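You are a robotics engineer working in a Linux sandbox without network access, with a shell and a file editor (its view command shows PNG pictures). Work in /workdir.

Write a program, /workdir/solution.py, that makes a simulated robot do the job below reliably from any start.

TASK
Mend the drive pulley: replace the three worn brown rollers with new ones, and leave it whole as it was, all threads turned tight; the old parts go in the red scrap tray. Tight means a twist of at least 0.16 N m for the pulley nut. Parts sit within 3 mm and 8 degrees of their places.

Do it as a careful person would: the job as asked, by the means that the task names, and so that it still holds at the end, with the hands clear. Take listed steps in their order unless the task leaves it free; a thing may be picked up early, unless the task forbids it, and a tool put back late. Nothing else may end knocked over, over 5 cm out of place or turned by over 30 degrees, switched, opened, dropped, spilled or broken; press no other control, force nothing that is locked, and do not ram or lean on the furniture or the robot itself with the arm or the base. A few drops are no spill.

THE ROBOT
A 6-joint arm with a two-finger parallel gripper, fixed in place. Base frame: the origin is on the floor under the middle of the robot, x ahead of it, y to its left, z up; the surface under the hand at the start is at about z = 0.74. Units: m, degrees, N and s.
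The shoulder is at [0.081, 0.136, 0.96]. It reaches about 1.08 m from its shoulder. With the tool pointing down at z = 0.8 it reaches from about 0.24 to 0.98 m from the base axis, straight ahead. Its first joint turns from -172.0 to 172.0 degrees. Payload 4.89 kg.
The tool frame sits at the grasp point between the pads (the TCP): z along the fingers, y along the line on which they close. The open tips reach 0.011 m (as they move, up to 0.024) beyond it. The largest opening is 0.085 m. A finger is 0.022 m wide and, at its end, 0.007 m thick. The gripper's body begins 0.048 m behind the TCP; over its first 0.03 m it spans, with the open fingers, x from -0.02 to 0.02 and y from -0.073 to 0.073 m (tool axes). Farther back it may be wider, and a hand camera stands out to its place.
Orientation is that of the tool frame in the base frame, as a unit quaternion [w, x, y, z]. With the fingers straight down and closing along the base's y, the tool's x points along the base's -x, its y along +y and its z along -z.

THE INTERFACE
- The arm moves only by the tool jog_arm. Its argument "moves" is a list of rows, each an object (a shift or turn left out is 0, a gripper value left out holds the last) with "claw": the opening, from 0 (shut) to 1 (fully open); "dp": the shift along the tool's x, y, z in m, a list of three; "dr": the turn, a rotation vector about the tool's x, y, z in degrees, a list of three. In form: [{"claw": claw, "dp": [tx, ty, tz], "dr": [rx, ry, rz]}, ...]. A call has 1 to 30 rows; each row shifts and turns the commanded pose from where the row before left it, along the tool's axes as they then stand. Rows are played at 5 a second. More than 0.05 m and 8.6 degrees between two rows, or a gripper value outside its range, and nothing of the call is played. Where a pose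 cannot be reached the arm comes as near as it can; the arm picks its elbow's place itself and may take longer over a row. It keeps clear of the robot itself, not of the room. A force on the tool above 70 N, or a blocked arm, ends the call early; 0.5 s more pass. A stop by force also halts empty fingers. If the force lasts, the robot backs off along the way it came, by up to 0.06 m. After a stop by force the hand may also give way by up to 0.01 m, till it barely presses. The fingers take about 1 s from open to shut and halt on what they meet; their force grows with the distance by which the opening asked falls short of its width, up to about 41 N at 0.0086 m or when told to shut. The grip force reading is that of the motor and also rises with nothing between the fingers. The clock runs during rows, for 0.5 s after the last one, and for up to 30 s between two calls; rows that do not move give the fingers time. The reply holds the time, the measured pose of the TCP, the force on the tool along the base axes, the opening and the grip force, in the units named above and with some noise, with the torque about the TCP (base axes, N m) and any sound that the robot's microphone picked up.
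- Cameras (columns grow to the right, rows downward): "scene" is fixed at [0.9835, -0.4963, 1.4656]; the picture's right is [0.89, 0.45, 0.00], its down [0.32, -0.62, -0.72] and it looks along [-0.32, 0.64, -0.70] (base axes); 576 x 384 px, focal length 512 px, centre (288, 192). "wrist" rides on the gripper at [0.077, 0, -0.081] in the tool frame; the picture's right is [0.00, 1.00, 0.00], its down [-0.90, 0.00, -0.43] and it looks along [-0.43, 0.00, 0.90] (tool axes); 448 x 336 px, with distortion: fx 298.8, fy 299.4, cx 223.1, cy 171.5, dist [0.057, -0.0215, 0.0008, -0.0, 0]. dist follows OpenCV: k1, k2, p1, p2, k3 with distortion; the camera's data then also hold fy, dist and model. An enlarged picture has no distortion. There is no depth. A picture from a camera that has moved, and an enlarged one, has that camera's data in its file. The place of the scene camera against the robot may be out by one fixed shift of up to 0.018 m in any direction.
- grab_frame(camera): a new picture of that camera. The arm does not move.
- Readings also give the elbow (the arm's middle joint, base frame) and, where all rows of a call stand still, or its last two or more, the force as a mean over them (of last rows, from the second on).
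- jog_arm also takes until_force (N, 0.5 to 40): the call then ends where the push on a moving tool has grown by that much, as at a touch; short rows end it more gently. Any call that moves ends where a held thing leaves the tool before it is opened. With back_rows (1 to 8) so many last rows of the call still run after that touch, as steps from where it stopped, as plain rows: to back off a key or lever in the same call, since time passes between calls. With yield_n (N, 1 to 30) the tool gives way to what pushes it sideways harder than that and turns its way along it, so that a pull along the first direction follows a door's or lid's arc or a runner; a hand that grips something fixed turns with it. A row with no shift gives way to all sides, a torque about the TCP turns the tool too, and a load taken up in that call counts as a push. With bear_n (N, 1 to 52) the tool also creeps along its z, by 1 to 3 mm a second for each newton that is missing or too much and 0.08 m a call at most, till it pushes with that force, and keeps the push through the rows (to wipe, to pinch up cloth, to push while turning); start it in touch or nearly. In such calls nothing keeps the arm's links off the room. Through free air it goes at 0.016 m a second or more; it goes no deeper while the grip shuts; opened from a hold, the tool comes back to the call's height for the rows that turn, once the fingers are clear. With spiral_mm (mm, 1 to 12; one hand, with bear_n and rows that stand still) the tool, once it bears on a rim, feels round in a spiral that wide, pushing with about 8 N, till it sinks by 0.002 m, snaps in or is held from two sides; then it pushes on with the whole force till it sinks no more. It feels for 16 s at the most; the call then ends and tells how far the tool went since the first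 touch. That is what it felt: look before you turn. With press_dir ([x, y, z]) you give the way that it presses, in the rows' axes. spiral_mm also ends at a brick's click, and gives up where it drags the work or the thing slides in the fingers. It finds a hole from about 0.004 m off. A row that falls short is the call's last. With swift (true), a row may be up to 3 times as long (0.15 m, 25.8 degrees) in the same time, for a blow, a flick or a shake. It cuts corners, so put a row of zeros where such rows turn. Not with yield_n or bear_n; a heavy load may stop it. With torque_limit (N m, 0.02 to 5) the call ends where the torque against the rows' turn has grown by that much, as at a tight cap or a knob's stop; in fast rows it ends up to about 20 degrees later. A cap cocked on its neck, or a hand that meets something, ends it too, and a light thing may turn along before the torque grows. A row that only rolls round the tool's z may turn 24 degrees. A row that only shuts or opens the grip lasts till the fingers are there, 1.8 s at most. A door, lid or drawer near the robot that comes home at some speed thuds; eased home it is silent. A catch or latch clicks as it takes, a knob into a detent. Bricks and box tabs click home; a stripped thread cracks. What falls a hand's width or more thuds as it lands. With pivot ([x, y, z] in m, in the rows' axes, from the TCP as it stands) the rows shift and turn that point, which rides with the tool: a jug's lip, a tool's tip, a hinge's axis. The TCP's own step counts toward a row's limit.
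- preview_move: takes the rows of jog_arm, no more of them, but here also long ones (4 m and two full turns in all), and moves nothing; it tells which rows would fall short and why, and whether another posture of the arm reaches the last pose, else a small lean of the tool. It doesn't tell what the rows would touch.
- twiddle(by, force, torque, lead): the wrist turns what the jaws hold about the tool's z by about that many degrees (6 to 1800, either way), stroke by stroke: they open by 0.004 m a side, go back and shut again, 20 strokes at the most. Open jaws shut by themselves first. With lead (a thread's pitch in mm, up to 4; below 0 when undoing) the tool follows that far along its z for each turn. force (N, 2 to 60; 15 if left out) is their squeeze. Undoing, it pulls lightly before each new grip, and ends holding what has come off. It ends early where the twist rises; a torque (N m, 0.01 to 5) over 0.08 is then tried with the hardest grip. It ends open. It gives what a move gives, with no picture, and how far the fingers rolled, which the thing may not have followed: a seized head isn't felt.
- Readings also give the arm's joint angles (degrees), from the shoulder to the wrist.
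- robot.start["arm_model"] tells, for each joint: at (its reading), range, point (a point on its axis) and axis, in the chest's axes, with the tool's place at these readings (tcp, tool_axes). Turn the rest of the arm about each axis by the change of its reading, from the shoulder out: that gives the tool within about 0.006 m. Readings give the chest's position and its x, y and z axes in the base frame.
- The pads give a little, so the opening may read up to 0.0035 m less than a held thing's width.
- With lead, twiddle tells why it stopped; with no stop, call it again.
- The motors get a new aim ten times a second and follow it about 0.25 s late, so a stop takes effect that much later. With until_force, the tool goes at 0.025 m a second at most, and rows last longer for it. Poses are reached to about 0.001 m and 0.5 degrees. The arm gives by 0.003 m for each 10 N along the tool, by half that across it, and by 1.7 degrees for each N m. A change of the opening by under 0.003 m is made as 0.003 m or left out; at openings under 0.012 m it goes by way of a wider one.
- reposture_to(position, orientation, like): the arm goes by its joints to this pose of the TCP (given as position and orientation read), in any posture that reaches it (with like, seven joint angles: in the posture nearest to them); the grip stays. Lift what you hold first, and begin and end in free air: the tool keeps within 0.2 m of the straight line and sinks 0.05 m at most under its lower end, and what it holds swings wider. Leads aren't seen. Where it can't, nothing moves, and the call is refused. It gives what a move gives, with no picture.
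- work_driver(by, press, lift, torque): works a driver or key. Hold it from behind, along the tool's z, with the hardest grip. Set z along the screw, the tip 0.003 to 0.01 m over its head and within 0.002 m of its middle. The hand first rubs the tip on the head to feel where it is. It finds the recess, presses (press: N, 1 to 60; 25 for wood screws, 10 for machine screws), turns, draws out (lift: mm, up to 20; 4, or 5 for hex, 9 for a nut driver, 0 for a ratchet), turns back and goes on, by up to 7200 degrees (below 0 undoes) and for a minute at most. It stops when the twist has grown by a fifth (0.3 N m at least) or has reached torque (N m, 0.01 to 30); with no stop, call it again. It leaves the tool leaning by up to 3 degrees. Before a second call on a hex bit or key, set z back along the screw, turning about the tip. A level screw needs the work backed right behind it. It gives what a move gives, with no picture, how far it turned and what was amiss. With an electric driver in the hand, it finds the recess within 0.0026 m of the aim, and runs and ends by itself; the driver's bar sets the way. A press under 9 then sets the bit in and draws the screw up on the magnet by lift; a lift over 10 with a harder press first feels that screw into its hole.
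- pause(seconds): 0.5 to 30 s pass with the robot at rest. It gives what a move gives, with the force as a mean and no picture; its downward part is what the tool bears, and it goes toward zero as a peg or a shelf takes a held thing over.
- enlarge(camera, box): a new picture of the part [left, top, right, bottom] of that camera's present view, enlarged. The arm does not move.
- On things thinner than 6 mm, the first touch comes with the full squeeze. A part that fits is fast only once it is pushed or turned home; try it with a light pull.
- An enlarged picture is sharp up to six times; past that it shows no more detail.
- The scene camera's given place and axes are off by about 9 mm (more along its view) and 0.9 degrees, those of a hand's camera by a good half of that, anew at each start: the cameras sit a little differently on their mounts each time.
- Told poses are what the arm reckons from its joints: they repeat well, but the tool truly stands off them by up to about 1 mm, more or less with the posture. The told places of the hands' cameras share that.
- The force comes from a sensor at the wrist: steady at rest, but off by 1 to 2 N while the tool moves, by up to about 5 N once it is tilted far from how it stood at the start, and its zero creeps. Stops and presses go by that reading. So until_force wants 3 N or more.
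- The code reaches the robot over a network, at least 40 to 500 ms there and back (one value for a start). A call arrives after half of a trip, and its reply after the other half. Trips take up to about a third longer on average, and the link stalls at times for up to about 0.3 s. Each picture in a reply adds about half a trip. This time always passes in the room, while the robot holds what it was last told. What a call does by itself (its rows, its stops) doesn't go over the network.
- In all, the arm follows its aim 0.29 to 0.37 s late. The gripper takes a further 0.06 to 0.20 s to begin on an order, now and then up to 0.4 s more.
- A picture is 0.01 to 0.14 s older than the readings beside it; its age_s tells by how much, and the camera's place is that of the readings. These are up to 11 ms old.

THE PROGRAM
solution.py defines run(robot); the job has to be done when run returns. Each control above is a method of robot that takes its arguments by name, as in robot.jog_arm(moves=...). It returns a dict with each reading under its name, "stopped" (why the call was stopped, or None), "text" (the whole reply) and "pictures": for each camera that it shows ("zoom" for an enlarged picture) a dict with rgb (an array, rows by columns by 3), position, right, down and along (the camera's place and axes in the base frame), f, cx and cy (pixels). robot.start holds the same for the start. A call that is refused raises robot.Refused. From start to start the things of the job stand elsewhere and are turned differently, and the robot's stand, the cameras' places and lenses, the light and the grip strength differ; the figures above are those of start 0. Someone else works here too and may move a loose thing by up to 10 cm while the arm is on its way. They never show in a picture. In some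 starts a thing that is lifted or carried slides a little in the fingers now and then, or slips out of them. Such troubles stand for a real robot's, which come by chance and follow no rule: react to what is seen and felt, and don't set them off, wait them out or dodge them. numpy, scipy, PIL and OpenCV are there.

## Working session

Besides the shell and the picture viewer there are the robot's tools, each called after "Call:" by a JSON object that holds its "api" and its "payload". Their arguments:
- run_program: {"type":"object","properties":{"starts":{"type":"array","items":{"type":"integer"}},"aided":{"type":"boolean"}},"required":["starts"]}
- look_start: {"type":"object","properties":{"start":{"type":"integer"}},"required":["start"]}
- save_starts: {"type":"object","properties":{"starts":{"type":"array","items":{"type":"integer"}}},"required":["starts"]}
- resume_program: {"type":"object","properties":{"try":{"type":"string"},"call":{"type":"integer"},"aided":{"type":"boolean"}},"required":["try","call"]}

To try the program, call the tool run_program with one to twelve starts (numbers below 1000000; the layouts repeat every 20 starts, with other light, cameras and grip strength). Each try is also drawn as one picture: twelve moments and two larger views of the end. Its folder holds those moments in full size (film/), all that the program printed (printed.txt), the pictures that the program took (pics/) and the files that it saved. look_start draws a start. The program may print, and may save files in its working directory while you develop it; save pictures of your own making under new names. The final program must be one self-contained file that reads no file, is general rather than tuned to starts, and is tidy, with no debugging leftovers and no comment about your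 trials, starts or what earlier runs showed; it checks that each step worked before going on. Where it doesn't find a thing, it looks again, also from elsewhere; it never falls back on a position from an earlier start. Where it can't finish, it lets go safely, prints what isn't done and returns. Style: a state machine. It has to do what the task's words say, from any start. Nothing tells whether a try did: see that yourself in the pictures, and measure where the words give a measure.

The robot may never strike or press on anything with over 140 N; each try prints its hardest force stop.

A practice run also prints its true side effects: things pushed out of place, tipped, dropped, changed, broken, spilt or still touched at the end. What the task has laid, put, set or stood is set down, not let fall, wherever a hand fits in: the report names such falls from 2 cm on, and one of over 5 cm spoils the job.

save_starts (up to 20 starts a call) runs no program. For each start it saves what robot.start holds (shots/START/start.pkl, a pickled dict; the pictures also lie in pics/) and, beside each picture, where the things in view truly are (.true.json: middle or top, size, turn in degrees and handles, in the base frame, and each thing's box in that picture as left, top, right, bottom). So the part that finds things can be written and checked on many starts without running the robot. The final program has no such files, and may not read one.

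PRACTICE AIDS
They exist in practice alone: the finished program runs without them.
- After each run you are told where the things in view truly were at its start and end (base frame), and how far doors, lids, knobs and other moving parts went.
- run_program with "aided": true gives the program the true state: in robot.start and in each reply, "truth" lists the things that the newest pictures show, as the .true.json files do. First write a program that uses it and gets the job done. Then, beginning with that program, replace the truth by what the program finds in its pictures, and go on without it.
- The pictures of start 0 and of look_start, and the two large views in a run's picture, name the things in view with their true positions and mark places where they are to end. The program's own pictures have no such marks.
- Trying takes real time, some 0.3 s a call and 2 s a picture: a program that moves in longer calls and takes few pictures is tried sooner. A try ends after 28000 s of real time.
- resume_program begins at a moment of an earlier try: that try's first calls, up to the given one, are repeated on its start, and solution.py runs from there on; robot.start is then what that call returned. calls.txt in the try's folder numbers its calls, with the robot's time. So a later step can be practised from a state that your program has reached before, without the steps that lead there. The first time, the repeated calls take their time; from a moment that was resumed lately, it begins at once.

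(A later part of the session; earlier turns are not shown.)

View /workdir/pics/scenes_a.png

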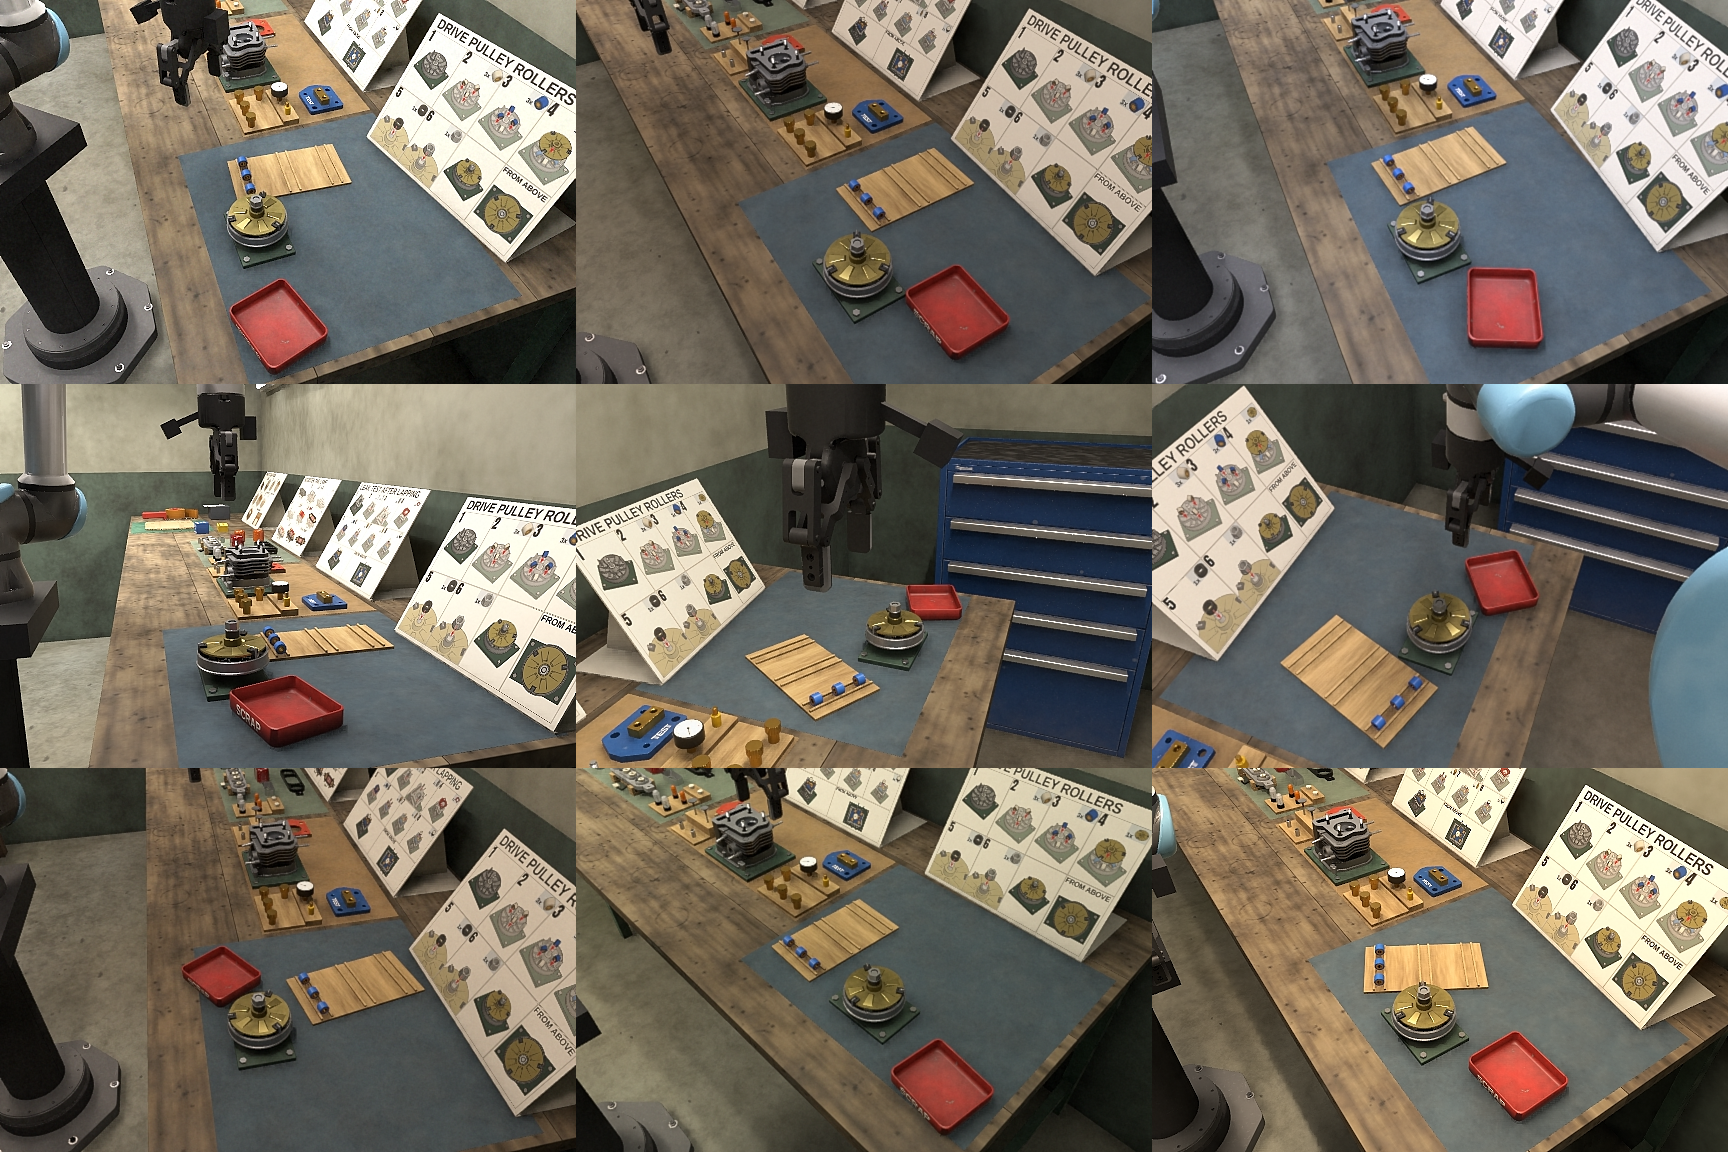

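View /workdir/pics/scenes_b.png

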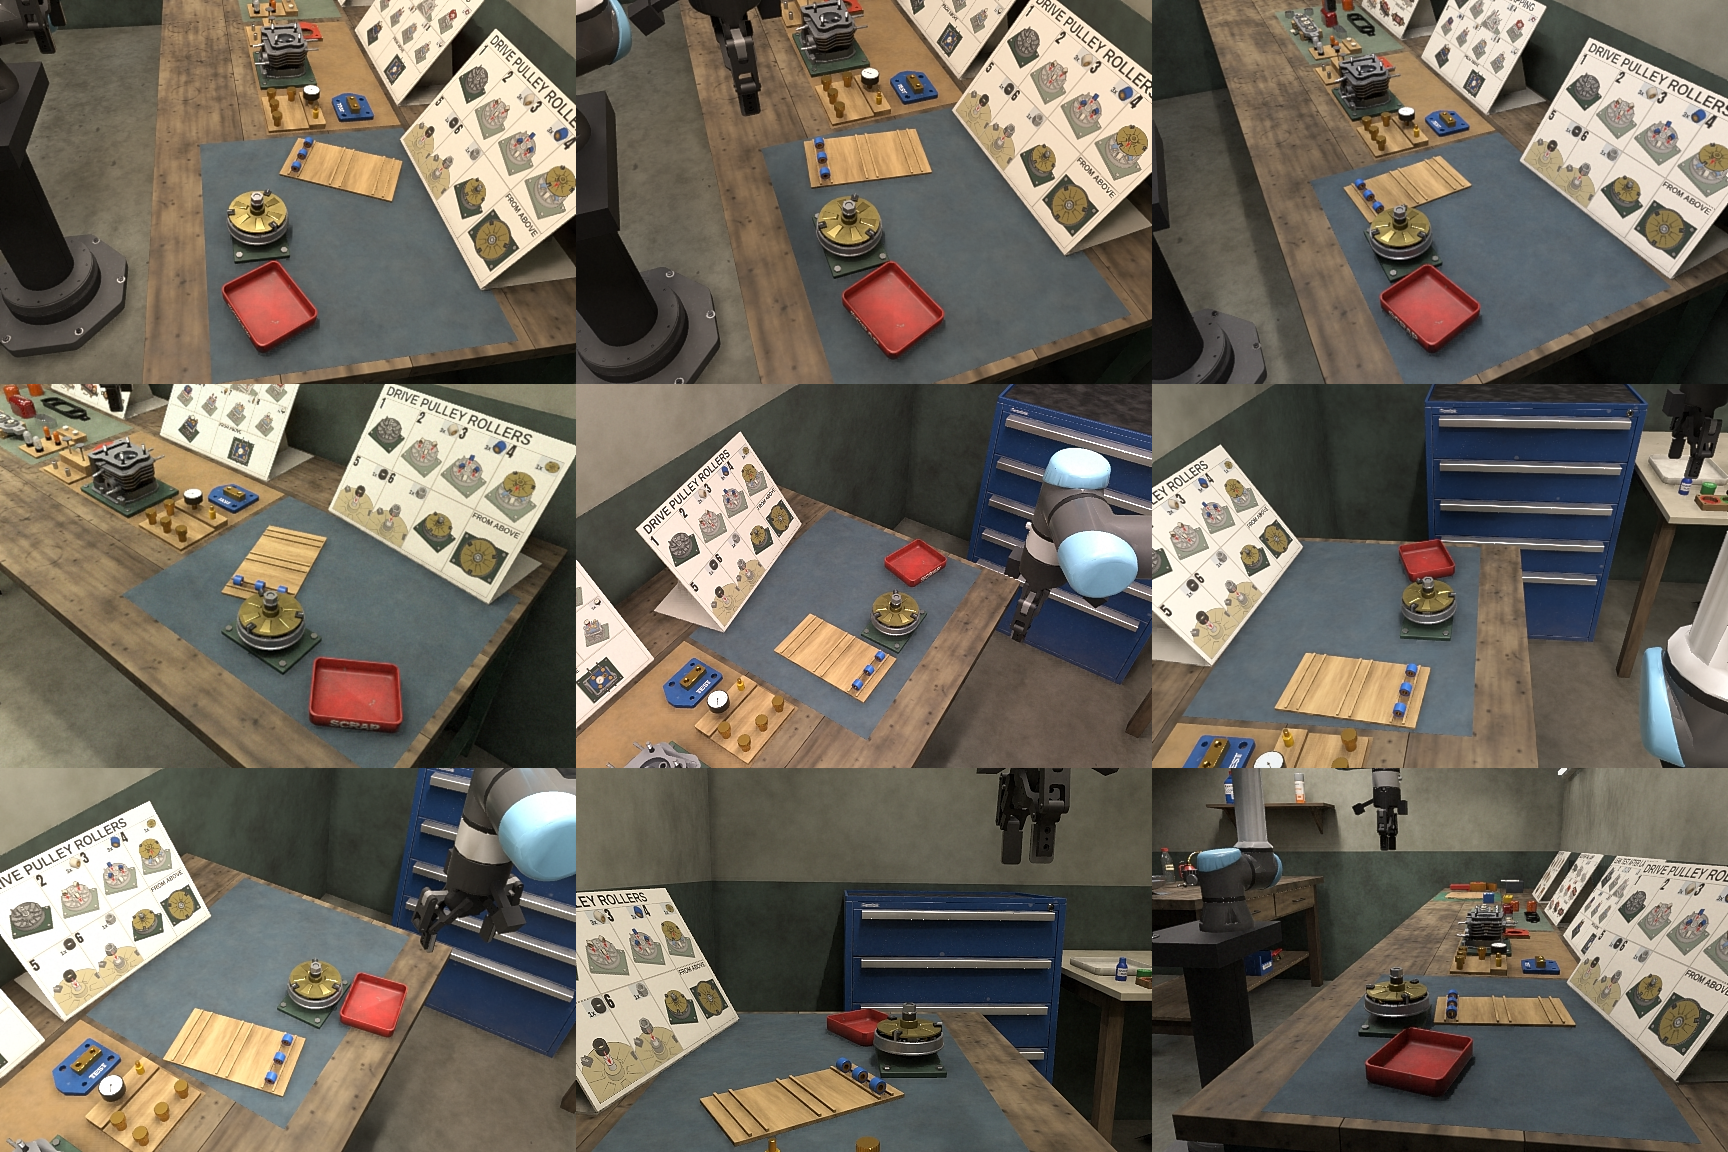

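View /workdir/pics/wrists.png

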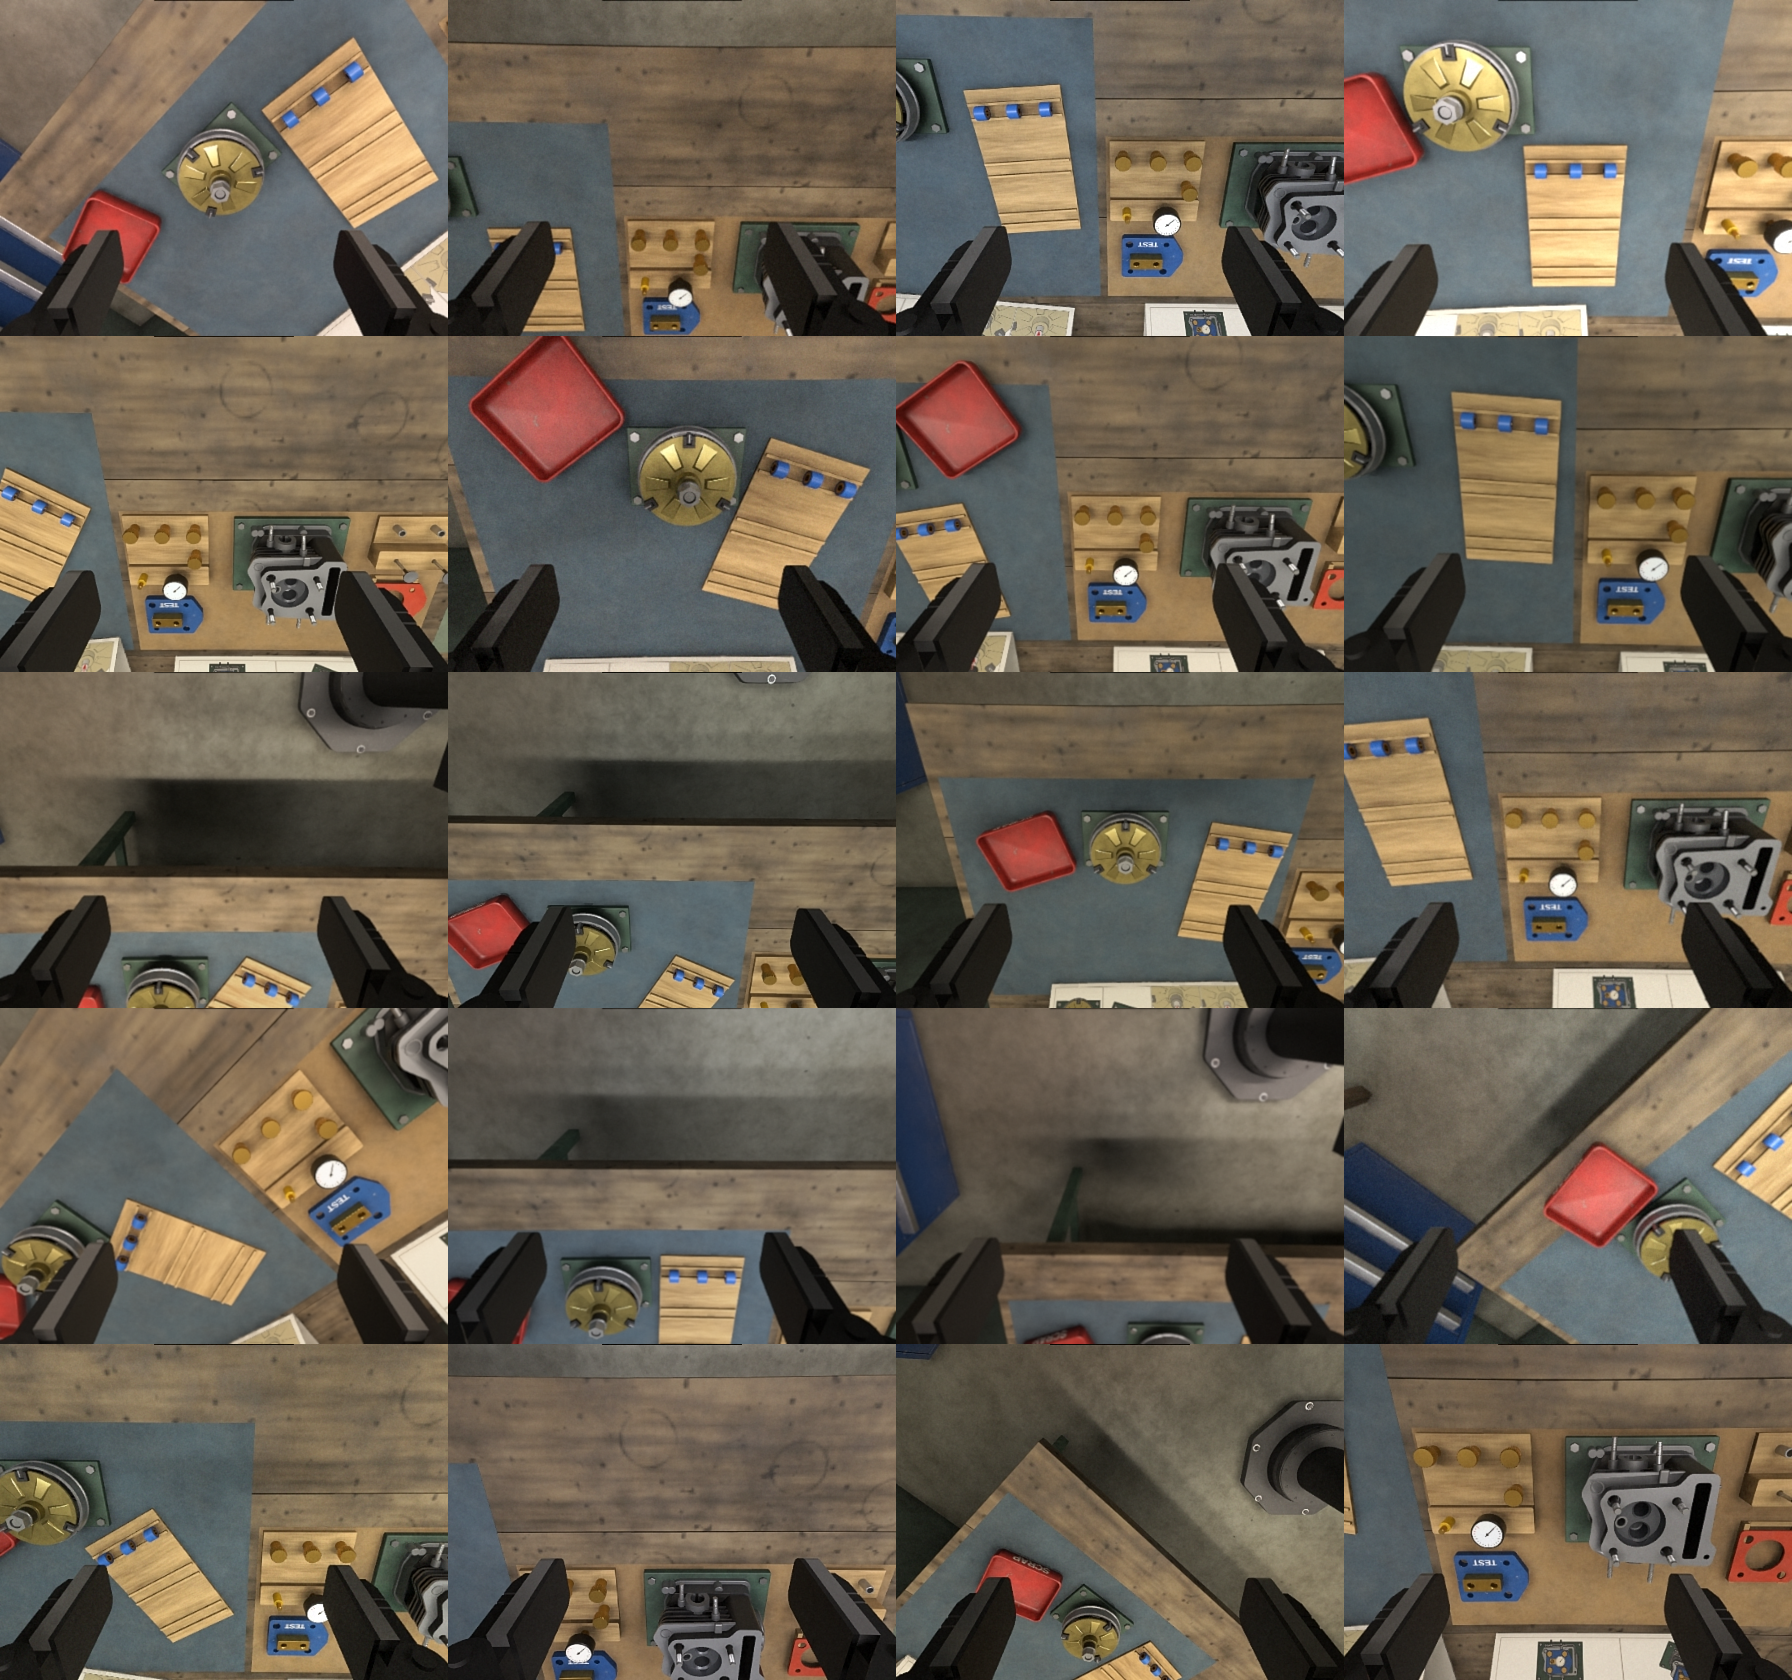

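```bash
mkdir -p /workdir/dev; cd /workdir; cat > dev/base.py <<'EOF'
import math, pickle
import numpy as np
import cv2
from scipy.spatial.transform import Rotation as Rot

def down(yaw):
    """tool down; yaw = heading of tool x axis (deg)"""
    a = math.radians(yaw)
    x = np.array([math.cos(a), math.sin(a), 0.0]); z = np.array([0, 0, -1.0])
    return np.column_stack([x, np.cross(z, x), z])

def quat_R(q):
    return Rot.from_quat([q[1], q[2], q[3], q[0]]).as_matrix()

class Arm:
    def __init__(s, robot):
        s.robot = robot; s.r = robot.start
        s.p = np.array(s.r['position'], float); s.R = quat_R(s.r['orientation']); s.n = 0
    def pose(s):
        return np.array(s.r['position'], float), quat_R(s.r['orientation'])
    def sync(s):
        s.p, s.R = s.pose()
    def rows(s, p, R, step=0.045, turn=8.0, p0=None, R0=None):
        p0 = s.p if p0 is None else p0; R0 = s.R if R0 is None else R0
        rv = Rot.from_matrix(R0.T @ R).as_rotvec(degrees=True)
        n = max(1, math.ceil(np.linalg.norm(p - p0) / step), math.ceil(np.linalg.norm(rv) / turn))
        out = []; Rc = R0
        for i in range(n):
            out.append({'dp': [float(v) for v in Rc.T @ (p - p0) / n], 'dr': [float(v) for v in rv / n]})
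            Rc = Rc @ Rot.from_rotvec(rv / n, degrees=True).as_matrix()
        return out
    def go(s, p=None, R=None, claw=None, step=0.045, turn=8.0, wait=0, **kw):
        p = s.p if p is None else np.array(p, float); R = s.R if R is None else R
        rows = s.rows(p, R, step, turn) + [{} for _ in range(wait)]
        rows = [dict(r) if r else {'dp': [0, 0, 0]} for r in rows]
        if claw is not None: rows[0]['claw'] = claw
        for i in range(0, len(rows), 30):
            s.r = s.robot.jog_arm(moves=rows[i:i + 30], **kw)
            if s.r['stopped']:
                s.sync(); return s.r
        s.p, s.R = p, R
        return s.r
    def show(s, tag):
        r = s.r
        print(tag, 't', r['time'], 'p', r['position'], 'cmd', np.round(s.p, 4), 'q', r['orientation'], 'F', r['force'], 'T', r['torque'], 'w', r['gripper_width'], 'gf', r['gripper_force'], 'j', r['joint angles'], 'stop', r['stopped'])
    def save(s, r, name):
        d = {k: v for k, v in r.items()}
        pickle.dump(d, open(name + '.pkl', 'wb'))

def truth(r, name):
    return [t for t in r.get('truth', []) if t['name'] == name and 'centre' in t]

def project(pic, P):
    d = np.atleast_2d(P) - pic['position']
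    z = d @ pic['along']; x = d @ pic['right'] / z; y = d @ pic['down'] / z
    if 'dist' in pic:
        k1, k2, p1, p2, k3 = pic['dist']; r2 = x * x + y * y; g = 1 + k1 * r2 + k2 * r2 ** 2 + k3 * r2 ** 3
        x, y = x * g + 2 * p1 * x * y + p2 * (r2 + 2 * x * x), y * g + p1 * (r2 + 2 * y * y) + 2 * p2 * x * y
    return np.stack([pic['cx'] + pic['f'] * x, pic['cy'] + pic.get('fy', pic['f']) * y], -1)
EOF
cat > dev/e1.py <<'EOF'
def run(robot):
    a = Arm(robot)
    print(type(robot.start.get('truth')), robot.start.get('truth'))
    c = np.array(truth(robot.start, 'pulley nut')[0]['centre'])
    r = robot.enlarge(camera='scene', box=[360, 10, 576, 270]); print(r['text'], {k:(v if k!='rgb' else v.shape) for k,v in r['pictures']['zoom'].items()})
    r = robot.enlarge(camera='scene', box=[215, 185, 305, 275]); print(r['text'])
    r = a.go([c[0], c[1], 0.90], down(180)); a.show('above'); print(r['text'], r['pictures'].keys())
    r = robot.grab_frame(camera='wrist'); print(r['text'])
    r = robot.enlarge(camera='wrist', box=[110, 60, 340, 290]); a.save(r, 'z1'); print(r['text'], {k:(v if k!='rgb' else v.shape) for k,v in r['pictures']['zoom'].items()})
    print(r['truth'])
    # look at card
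    Rt = down(-45) 
    r = a.go([0.70, 0.2, 1.0], down(180)); a.show('x')
    Rt = down(225) @ Rot.from_rotvec([0, -20, 0], degrees=True).as_matrix()
    r = a.go([0.75, 0.2, 1.0], Rt); a.show('card')
    r = robot.grab_frame(camera='wrist')
    r = robot.enlarge(camera='wrist', box=[0, 0, 224, 168])
    r = robot.enlarge(camera='wrist', box=[224, 0, 448, 168])
    r = robot.enlarge(camera='wrist', box=[0, 140, 224, 308])
    r = robot.enlarge(camera='wrist', box=[224, 140, 448, 308])
EOF
cat dev/base.py dev/e1.py > solution.py
```

```text
(no output)
```

Call:
{"api": "run_program", "payload": {"starts": [0], "aided": true}}

```text
start 0: the program ran to its end; ended at 6 s after 12 calls; force stops 0; side effects: none; picture: runs/002_start0/film.png
truly, at the start (base frame, m): new blue roller middle [0.526, 0.21, 0.756], turned -140.0 degrees; new blue roller middle [0.554, 0.176, 0.756], turned -140.0 degrees; new blue roller middle [0.582, 0.142, 0.756], turned -140.0 degrees; ramp plate middle [0.647, 0.053, 0.804], turned -45.0 degrees; spacer ring middle [0.647, 0.053, 0.817], turned -45.0 degrees; pulley nut middle [0.647, 0.053, 0.829], turned -45.0 degrees; red scrap tray top [0.77, -0.112, 0.744], turned -29.0 degrees; roller board middle [0.623, 0.233, 0.745], turned -50.0 degrees; brass thumb nut middle [0.477, 0.34, 0.764], turned -45.0 degrees; red scrap tray middle [0.77, -0.112, 0.754], turned -29.0 degrees; brass thumb nut middle [0.442, 0.375, 0.764], turned -45.0 degrees
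truly, at the end (base frame, m): new blue roller middle [0.526, 0.21, 0.756], turned -140.0 degrees; new blue roller middle [0.554, 0.176, 0.756], turned -140.0 degrees; new blue roller middle [0.582, 0.142, 0.756], turned -140.0 degrees; ramp plate middle [0.647, 0.053, 0.804], turned -45.0 degrees; spacer ring middle [0.647, 0.053, 0.817], turned -45.0 degrees; pulley nut middle [0.647, 0.053, 0.829], turned -45.0 degrees; red scrap tray top [0.77, -0.112, 0.744], turned -29.0 degrees; roller board middle [0.623, 0.233, 0.745], turned -50.0 degrees; drive pulley leaflet middle [0.962, 0.378, 0.873], turned -35.0 degrees; yellow air inlet middle [0.538, 0.411, 0.766], turned -45.0 degrees; brass thumb nut middle [0.477, 0.34, 0.764], turned -45.0 degrees; red scrap tray middle [0.77, -0.112, 0.754], turned -29.0 degrees; pressure gauge middle [0.496, 0.453, 0.77], turned -45.0 degrees; brass thumb nut middle [0.442, 0.375, 0.764], turned -45.0 degrees; nut board middle [0.473, 0.408, 0.748], turned -45.0 degrees; blue test plate middle [0.577, 0.516, 0.754], turned -45.0 degrees
, 'along': array([ 4.288e-01, -9.000e-04, -9.034e-01]), 'f': 436.6, 'cx': 221.2, 'cy': 161.4, 'age_s': 0.106, 'rgb': (333, 448, 3)}
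[{'name': 'new blue roller', 'centre': [0.526, 0.21, 0.756], 'size': [0.02, 0.02, 0.015], 'yaw': -140.0, 'tilt': 90, 'foot_top_z': [0.746, 0.766]}, {'name': 'new blue roller', 'centre': [0.554, 0.176, 0.756], 'size': [0.02, 0.02, 0.015], 'yaw': -140.0, 'tilt': 90, 'foot_top_z': [0.746, 0.766]}, {'name': 'new blue roller', 'centre': [0.582, 0.142, 0.756], 'size': [0.02, 0.02, 0.015], 'yaw': -140.0, 'tilt': 90, 'foot_top_z': [0.746, 0.766]}, {'name': 'ramp plate', 'centre': [0.647, 0.053, 0.804], 'size': [0.103, 0.103, 0.014], 'yaw': -45.0, 'tilt': 0, 'foot_top_z': [0.796, 0.811]}, {'name': 'spacer ring', 'centre': [0.647, 0.053, 0.817], 'size': [0.022, 0.022, 0.012], 'yaw': -45.0, 'tilt': 0, 'foot_top_z': [0.811, 0.823]}, {'name': 'pulley nut', 'centre': [0.647, 0.053, 0.829], 'size': [0.024, 0.024, 0.013], 'yaw': -45.0, 'tilt': 0, 'foot_top_z': [0.823, 0.836]}, {'name': 'red scrap tray', 'top': [0.77, -0.112, 0.744], 'size': [0.12, 0.1], 'yaw': -29.0}, {'name': 'roller board', 'centre': [0.623, 0.233, 0.745], 'size': [0.132, 0.24, 0.01], 'yaw': -50.0, 'tilt': 0, 'foot_top_z': [0.74, 0.75]}, {'name': 'red scrap tray', 'centre': [0.77, -0.112, 0.754], 'size': [0.13, 0.11, 0.028], 'yaw': -29.0, 'tilt': 0, 'foot_top_z': [0.74, 0.768]}, {'name': 'brass thumb nut', 'centre': [0.477, 0.34, 0.764], 'size': [0.024, 0.024, 0.032], 'yaw': -45.0, 'tilt': 0, 'foot_top_z': [0.748, 0.78]}, {'name': 'yellow air inlet', 'centre': [0.538, 0.411, 0.766], 'size': [0.014, 0.014, 0.043], 'yaw': -45.0, 'tilt': 0, 'foot_top_z': [0.745, 0.788]}, {'name': 'brass thumb nut', 'centre': [0.442, 0.375, 0.764], 'size': [0.024, 0.024, 0.032], 'yaw': -45.0, 'tilt': 0, 'foot_top_z': [0.748, 0.78]}, {'name': 'nut board', 'centre': [0.473, 0.408, 0.748], 'size': [0.142, 0.136, 0.017], 'yaw': -45.0, 'tilt':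 0, 'foot_top_z': [0.74, 0.757]}, {'name': 'pressure gauge', 'centre': [0.496, 0.453, 0.77], 'size': [0.042, 0.042, 0.05], 'yaw': -45.0, 'tilt': 0, 'foot_top_z': [0.745, 0.795]}]
x t 3.6 p [0.6994, 0.2002, 0.9997] cmd [0.7 0.2 1. ] q [0.0, 0.0, 1.0, -0.001] F [0.2, -0.1, 0.3] T [0.02, 0.02, -0.01] w 0.0851 gf 0.1 j [5.9, 24.9, 0.0, 80.5, 105.3, 90.1, 5.9] stop None
card t 5.7 p [0.75, 0.1995, 1.0] cmd [0.75 0.2  1.  ] q [0.16, -0.377, 0.91, 0.066] F [-0.6, -0.5, -0.6] T [0.08, -0.16, -0.02] w 0.0851 gf 0.1 j [0.6, 23.9, 0.0, 87.9, 126.5, 76.2, -42.6] stop None
```

```bash
cd /workdir; ls -R runs/002_start0; cat runs/002_start0/calls.txt; cut -c1-600 runs/002_start0/printed.txt | head -90
```

```text
runs/002_start0:
calls.txt
film
film.png
pics
printed.txt
solution.py
z1.pkl

runs/002_start0/film:
00_0s.png
01_0s.png
02_0s.png
03_6s.png
04_6s.png
05_6s.png
06_6s.png
07_6s.png
08_6s.png
09_6s.png
10_6s.png
11_6s.png

runs/002_start0/pics:
000_scene.json
000_scene.png
000_wrist.json
000_wrist.png
001_zoom.json
001_zoom.png
002_zoom.json
002_zoom.png
004_wrist.json
004_wrist.png
005_zoom.json
005_zoom.png
009_wrist.json
009_wrist.png
010_zoom.json
010_zoom.png
011_zoom.json
011_zoom.png
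012_zoom.json
012_zoom.png
013_zoom.json
013_zoom.png
1 0.1 s enlarge
2 0.2 s enlarge
3 1.7 s jog_arm
4 1.8 s grab_frame
5 1.8 s enlarge
6 3.6 s jog_arm
7 5.7 s jog_arm
8 5.8 s grab_frame
9 5.8 s enlarge
10 5.9 s enlarge
11 6.0 s enlarge
12 6.1 s enlarge
<class 'list'> [{'name': 'new blue roller', 'centre': [0.526, 0.21, 0.756], 'size': [0.02, 0.02, 0.015], 'yaw': -140.0, 'tilt': 90, 'foot_top_z': [0.746, 0.766]}, {'name': 'new blue roller', 'centre': [0.554, 0.176, 0.756], 'size': [0.02, 0.02, 0.015], 'yaw': -140.0, 'tilt': 90, 'foot_top_z': [0.746, 0.766]}, {'name': 'new blue roller', 'centre': [0.582, 0.142, 0.756], 'size': [0.02, 0.02, 0.015], 'yaw': -140.0, 'tilt': 90, 'foot_top_z': [0.746, 0.766]}, {'name': 'ramp plate', 'centre': [0.647, 0.053, 0.804], 'size': [0.103, 0.103, 0.014], 'yaw': -45.0, 'tilt': 0, 'foot_top_z': [0.796, 0.811]}
1.48 times; it has an f, cx and cy of its own {'position': array([ 0.9835, -0.4963,  1.4656]), 'right': array([0.8922, 0.4517, 0.    ]), 'down': array([ 0.315 , -0.6221, -0.7168]), 'along': array([-0.3238,  0.6395, -0.6972]), 'f': 756.0, 'cx': 150.6, 'cy': 268.8, 'age_s': 0.086, 'rgb': (384, 576, 3)}
4.27 times; it has an f, cx and cy of its own
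above t 1.7 p [0.6472, 0.0524, 0.9001] cmd [0.647 0.053 0.9  ] q [-0.001, 0.0, 1.0, 0.0] F [-0.1, 0.6, 0.2] T [-0.1, -0.04, 0.01] w 0.0851 gf 0.1 j [-8.0, 20.3, 0.0, 103.2, 123.4, 90.0, -8.0] stop None
time: 1.7
position: [0.6472, 0.0524, 0.9001]
orientation: [-0.001, 0.0, 1.0, 0.0]
force: [-0.1, 0.6, 0.2]
torque: [-0.1, -0.04, 0.01]
gripper_width: 0.0851
gripper_force: 0.1
joint angles: [-8.0, 20.3, 0.0, 103.2, 123.4, 90.0, -8.0]
elbow: [0.207, -0.0141, 1.359]
joints allow a turn about the tool's z of: [180.0, -160.0]
chest position: [0.0001, 0.0001, 0.9598]
chest axes: [[1.0, 0.0, -0.0001], [0.0, 1.0, 0.0], [0.0001, 0.0, 1.0]] dict_keys([])
taken
1.46 times; it has an f, cx and cy of its own {'position': array([0.5696, 0.0536, 0.9818]), 'right': array([ 1.1e-03,  1.0e+00, -4.0e-04]), 'down': array([ 9.034e-01, -8.000e-04,  4.288e-01]), 'along': array([ 4.288e-01, -9.000e-04, -9.034e-01]), 'f': 436.6, 'cx': 221.2, 'cy': 161.4, 'age_s': 0.106, 'rgb': (333, 448, 3)}
[{'name': 'new blue roller', 'centre': [0.526, 0.21, 0.756], 'size': [0.02, 0.02, 0.015], 'yaw': -140.0, 'tilt': 90, 'foot_top_z': [0.746, 0.766]}, {'name': 'new blue roller', 'centre': [0.554, 0.176, 0.756], 'size': [0.02, 0.02, 0.015], 'yaw': -140.0, 'tilt': 90, 'foot_top_z': [0.746, 0.766]}, {'name': 'new blue roller', 'centre': [0.582, 0.142, 0.756], 'size': [0.02, 0.02, 0.015], 'yaw': -140.0, 'tilt': 90, 'foot_top_z': [0.746, 0.766]}, {'name': 'ramp plate', 'centre': [0.647, 0.053, 0.804], 'size': [0.103, 0.103, 0.014], 'yaw': -45.0, 'tilt': 0, 'foot_top_z': [0.796, 0.811]}, {'name': 'spa
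x t 3.6 p [0.6994, 0.2002, 0.9997] cmd [0.7 0.2 1. ] q [0.0, 0.0, 1.0, -0.001] F [0.2, -0.1, 0.3] T [0.02, 0.02, -0.01] w 0.0851 gf 0.1 j [5.9, 24.9, 0.0, 80.5, 105.3, 90.1, 5.9] stop None
card t 5.7 p [0.75, 0.1995, 1.0] cmd [0.75 0.2  1.  ] q [0.16, -0.377, 0.91, 0.066] F [-0.6, -0.5, -0.6] T [0.08, -0.16, -0.02] w 0.0851 gf 0.1 j [0.6, 23.9, 0.0, 87.9, 126.5, 76.2, -42.6] stop None
```

View /workdir/runs/002_start0/film.png

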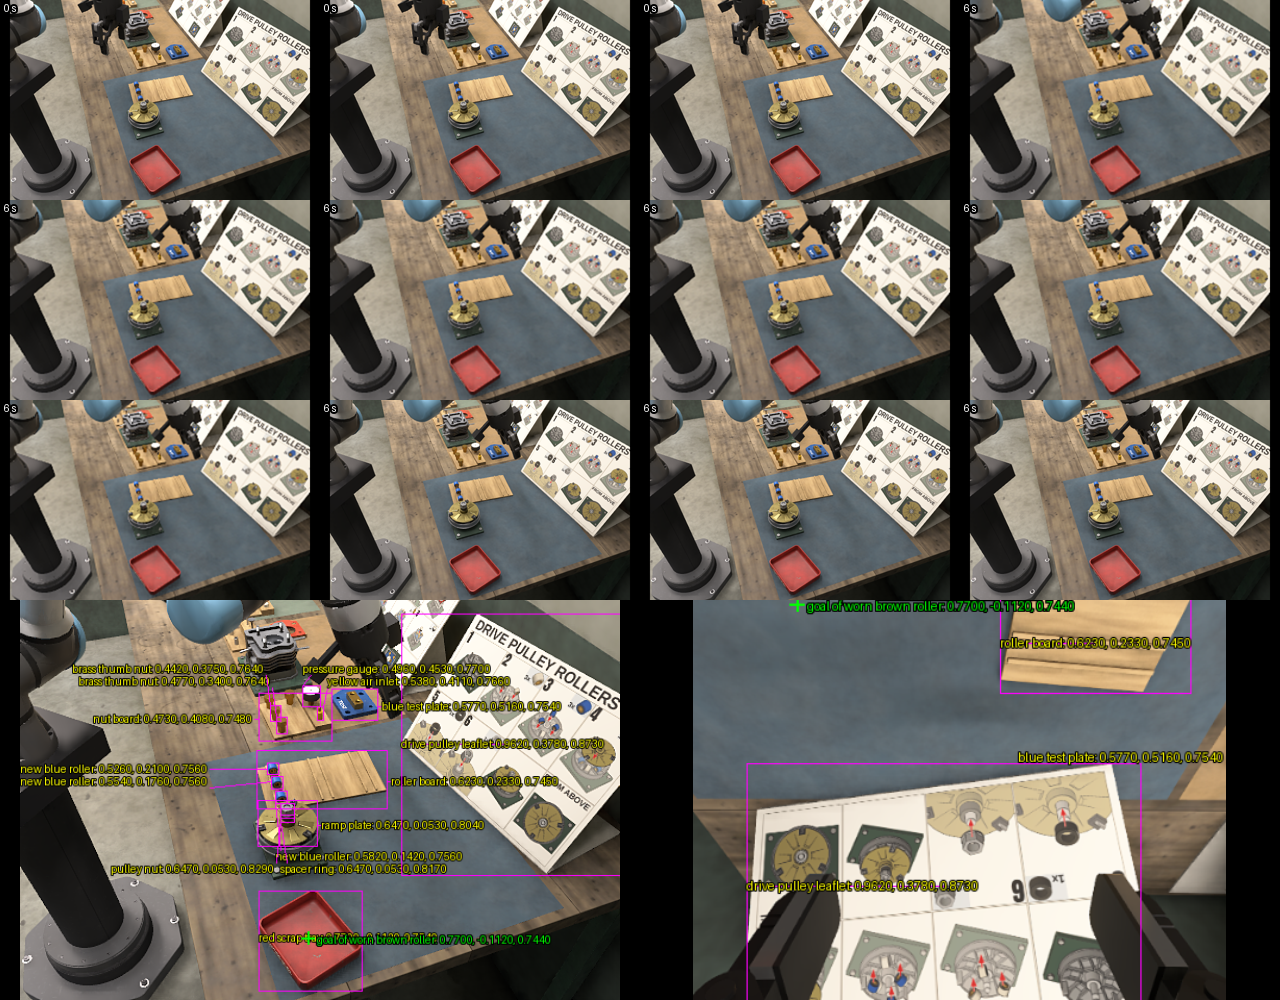

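```bash
cd /workdir; cat > dev/tile.py <<'EOF'
import sys, cv2, numpy as np
def tile(ims, cols, scale=1.0):
    ims=[cv2.resize(i,None,fx=scale,fy=scale,interpolation=cv2.INTER_CUBIC) if scale!=1 else i for i in ims]
    h=max(i.shape[0] for i in ims); w=max(i.shape[1] for i in ims)
    rows=(len(ims)+cols-1)//cols
    out=np.zeros((rows*h,cols*w,3),np.uint8)
    for k,i in enumerate(ims):
        r,c=divmod(k,cols); out[r*h:r*h+i.shape[0],c*w:c*w+i.shape[1]]=i
    return out
if __name__=='__main__':
    out,cols,scale=sys.argv[1],int(sys.argv[2]),float(sys.argv[3])
    ims=[]
    for f in sys.argv[4:]:
        im=cv2.imread(f); cv2.putText(im,f.split('/')[-1][:-4],(3,12),0,0.4,(0,255,0),1); ims.append(im)
    cv2.imwrite(out,tile(ims,cols,scale))
EOF
P=runs/002_start0/pics; python3 dev/tile.py pics/t.png 2 1.5 $P/001_zoom.png $P/002_zoom.png $P/004_wrist.png $P/005_zoom.png
```

```text
(no output)
```

View /workdir/pics/t.png

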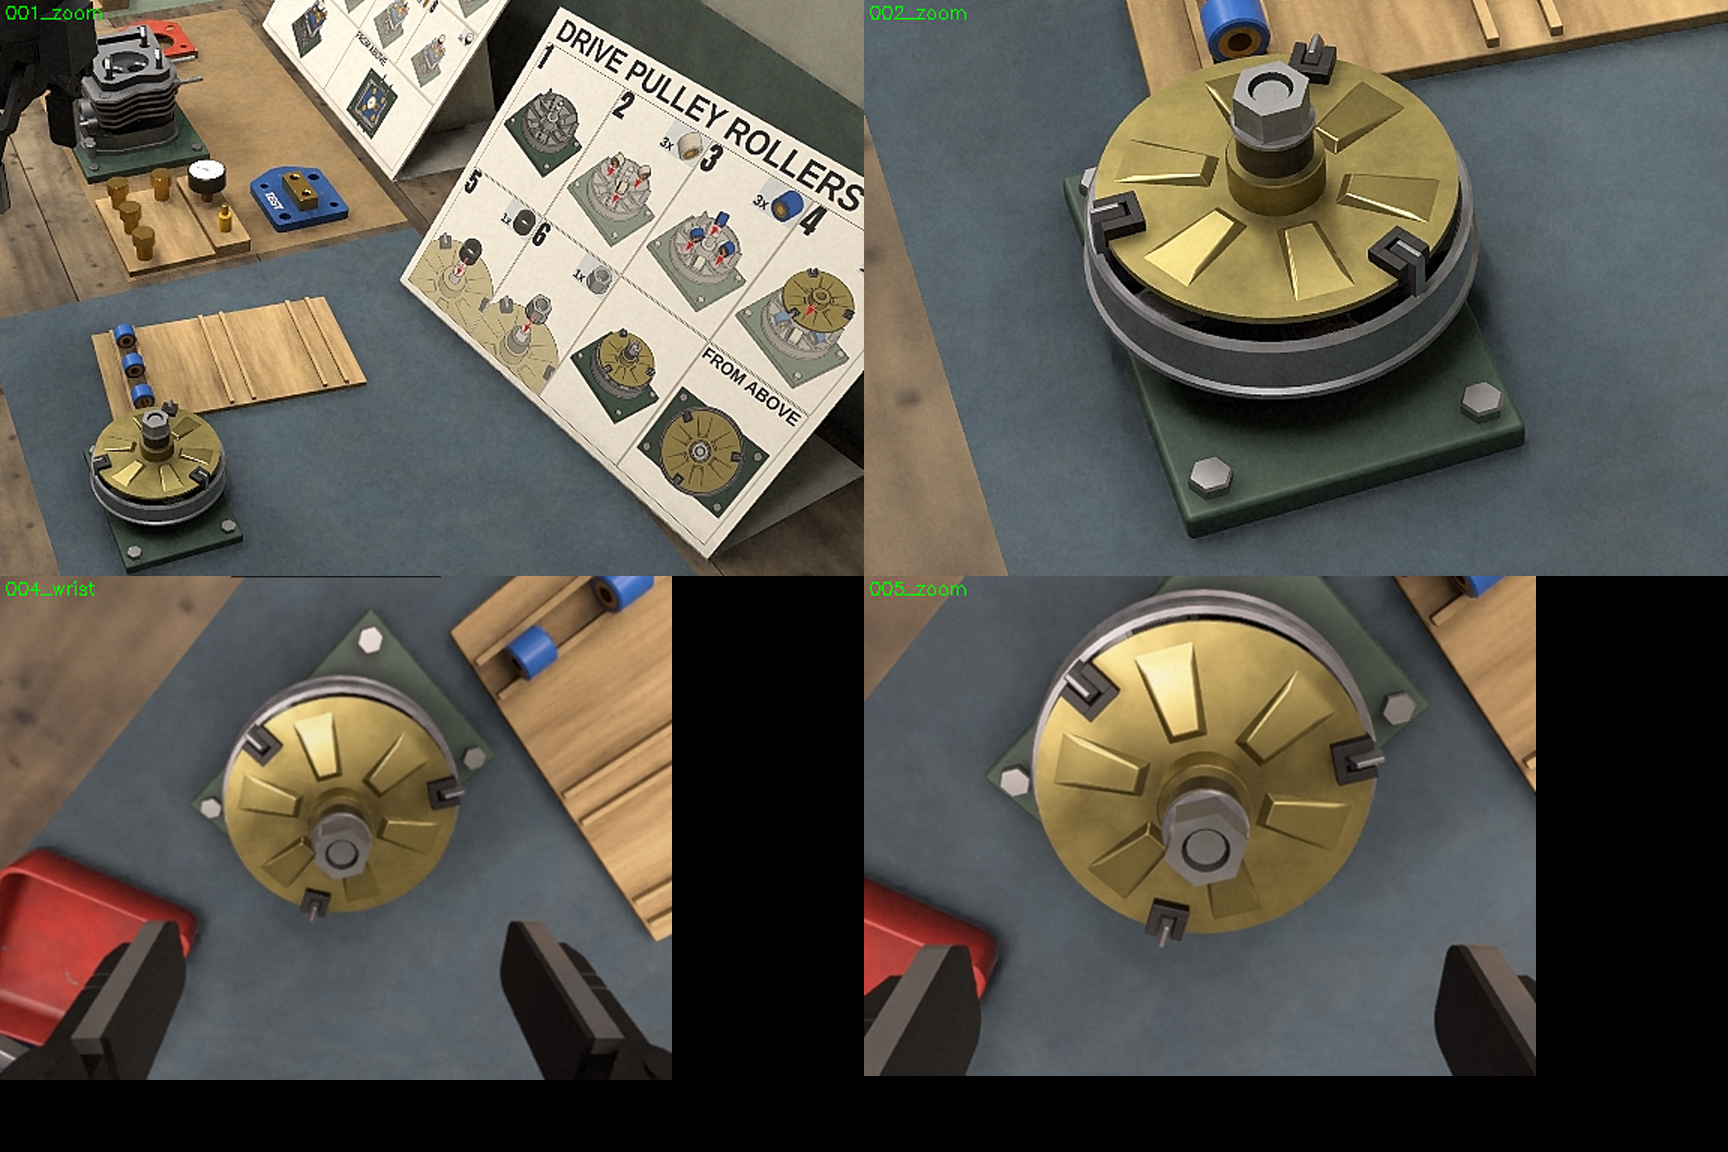

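```bash
cd /workdir; cat >> dev/base.py <<'EOF'

def zoom_at(robot, arm, P, half, cam='wrist'):
    """enlarged picture round the point P, half = half height in m"""
    if cam == 'wrist':
        p0, R0 = np.array(robot.start['position']), quat_R(robot.start['orientation'])
        w = arm.w0
        p, R = arm.pose()
        pic = dict(w); pic['position'] = p + R @ arm.cam_t
        for k in ('right', 'down', 'along'): pic[k] = R @ arm.cam_ax[k]
        W, H = 448, 336
    else:
        pic = arm.s0; W, H = 576, 384
    uv = project(pic, P)[0]; d = (np.array(P) - pic['position']) @ pic['along']
    h = pic['f'] * half / d; w = h * W / H
    l = min(max(uv[0] - w, 0), W - 2 * w); t = min(max(uv[1] - h, 0), H - 2 * h)
    box = [max(0, int(l)), max(0, int(t)), min(W, int(l + 2 * w)), min(H, int(t + 2 * h))]
    return robot.enlarge(camera=cam, box=box)

def init_cams(a, robot):
    st = robot.start
    if 'wrist' not in st.get('pictures', {}):
        st = robot.grab_frame(camera='wrist'); a.r = st; a.sync()
        a.s0 = robot.grab_frame(camera='scene')['pictures']['scene']
    else:
        a.s0 = st['pictures']['scene']
    w = st['pictures']['wrist']; a.w0 = w
    p, R = a.pose()
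    a.cam_t = R.T @ (w['position'] - p); a.cam_ax = {k: R.T @ w[k] for k in ('right', 'down', 'along')}
EOF
cat > dev/e2.py <<'EOF'
def run(robot):
    a = Arm(robot); init_cams(a, robot)
    c = np.array(truth(robot.start, 'pulley nut')[0]['centre'])
    for box in ([400,50,490,110],[435,75,525,135],[465,90,555,150],[486,110,576,190],[380,110,480,185]):
        robot.enlarge(camera='scene', box=box)
    # side views
    Rt = down(180) @ Rot.from_rotvec([0, -40, 0], degrees=True).as_matrix()
    a.go([c[0]-0.07, c[1], 0.90], Rt); a.show('side')
    zoom_at(robot, a, [c[0], c[1], 0.805], 0.05)
    zoom_at(robot, a, [c[0], c[1], 0.82], 0.02)
    a.go([c[0], c[1], 0.90], down(180), claw=0.45)
    zoom_at(robot, a, [c[0], c[1], 0.83], 0.02)
    a.go([c[0], c[1], 0.87], down(195)); a.show('pre')
    a.go([c[0], c[1], 0.8495], down(195), step=0.01, until_force=8); a.show('at')
    zoom_at(robot, a, [c[0], c[1], 0.83], 0.03)
    zoom_at(robot, a, [c[0], c[1], 0.83], 0.05, 'scene')
    a.go(claw=0.0); a.show('grip')
    zoom_at(robot, a, [c[0], c[1], 0.83], 0.03)
    zoom_at(robot, a, [c[0], c[1], 0.83], 0.05, 'scene')
    for i in range(4):
        a.r = robot.twiddle(by=-360, force=30, torque=1.0, lead=-1.5); a.sync(); print(a.r['text']); a.show('tw')
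        r = zoom_at(robot, a, [c[0], c[1], 0.83], 0.03); print(truth(r, 'pulley nut'))
EOF
cat dev/base.py dev/e2.py > solution.py
```

```text
(no output)
```

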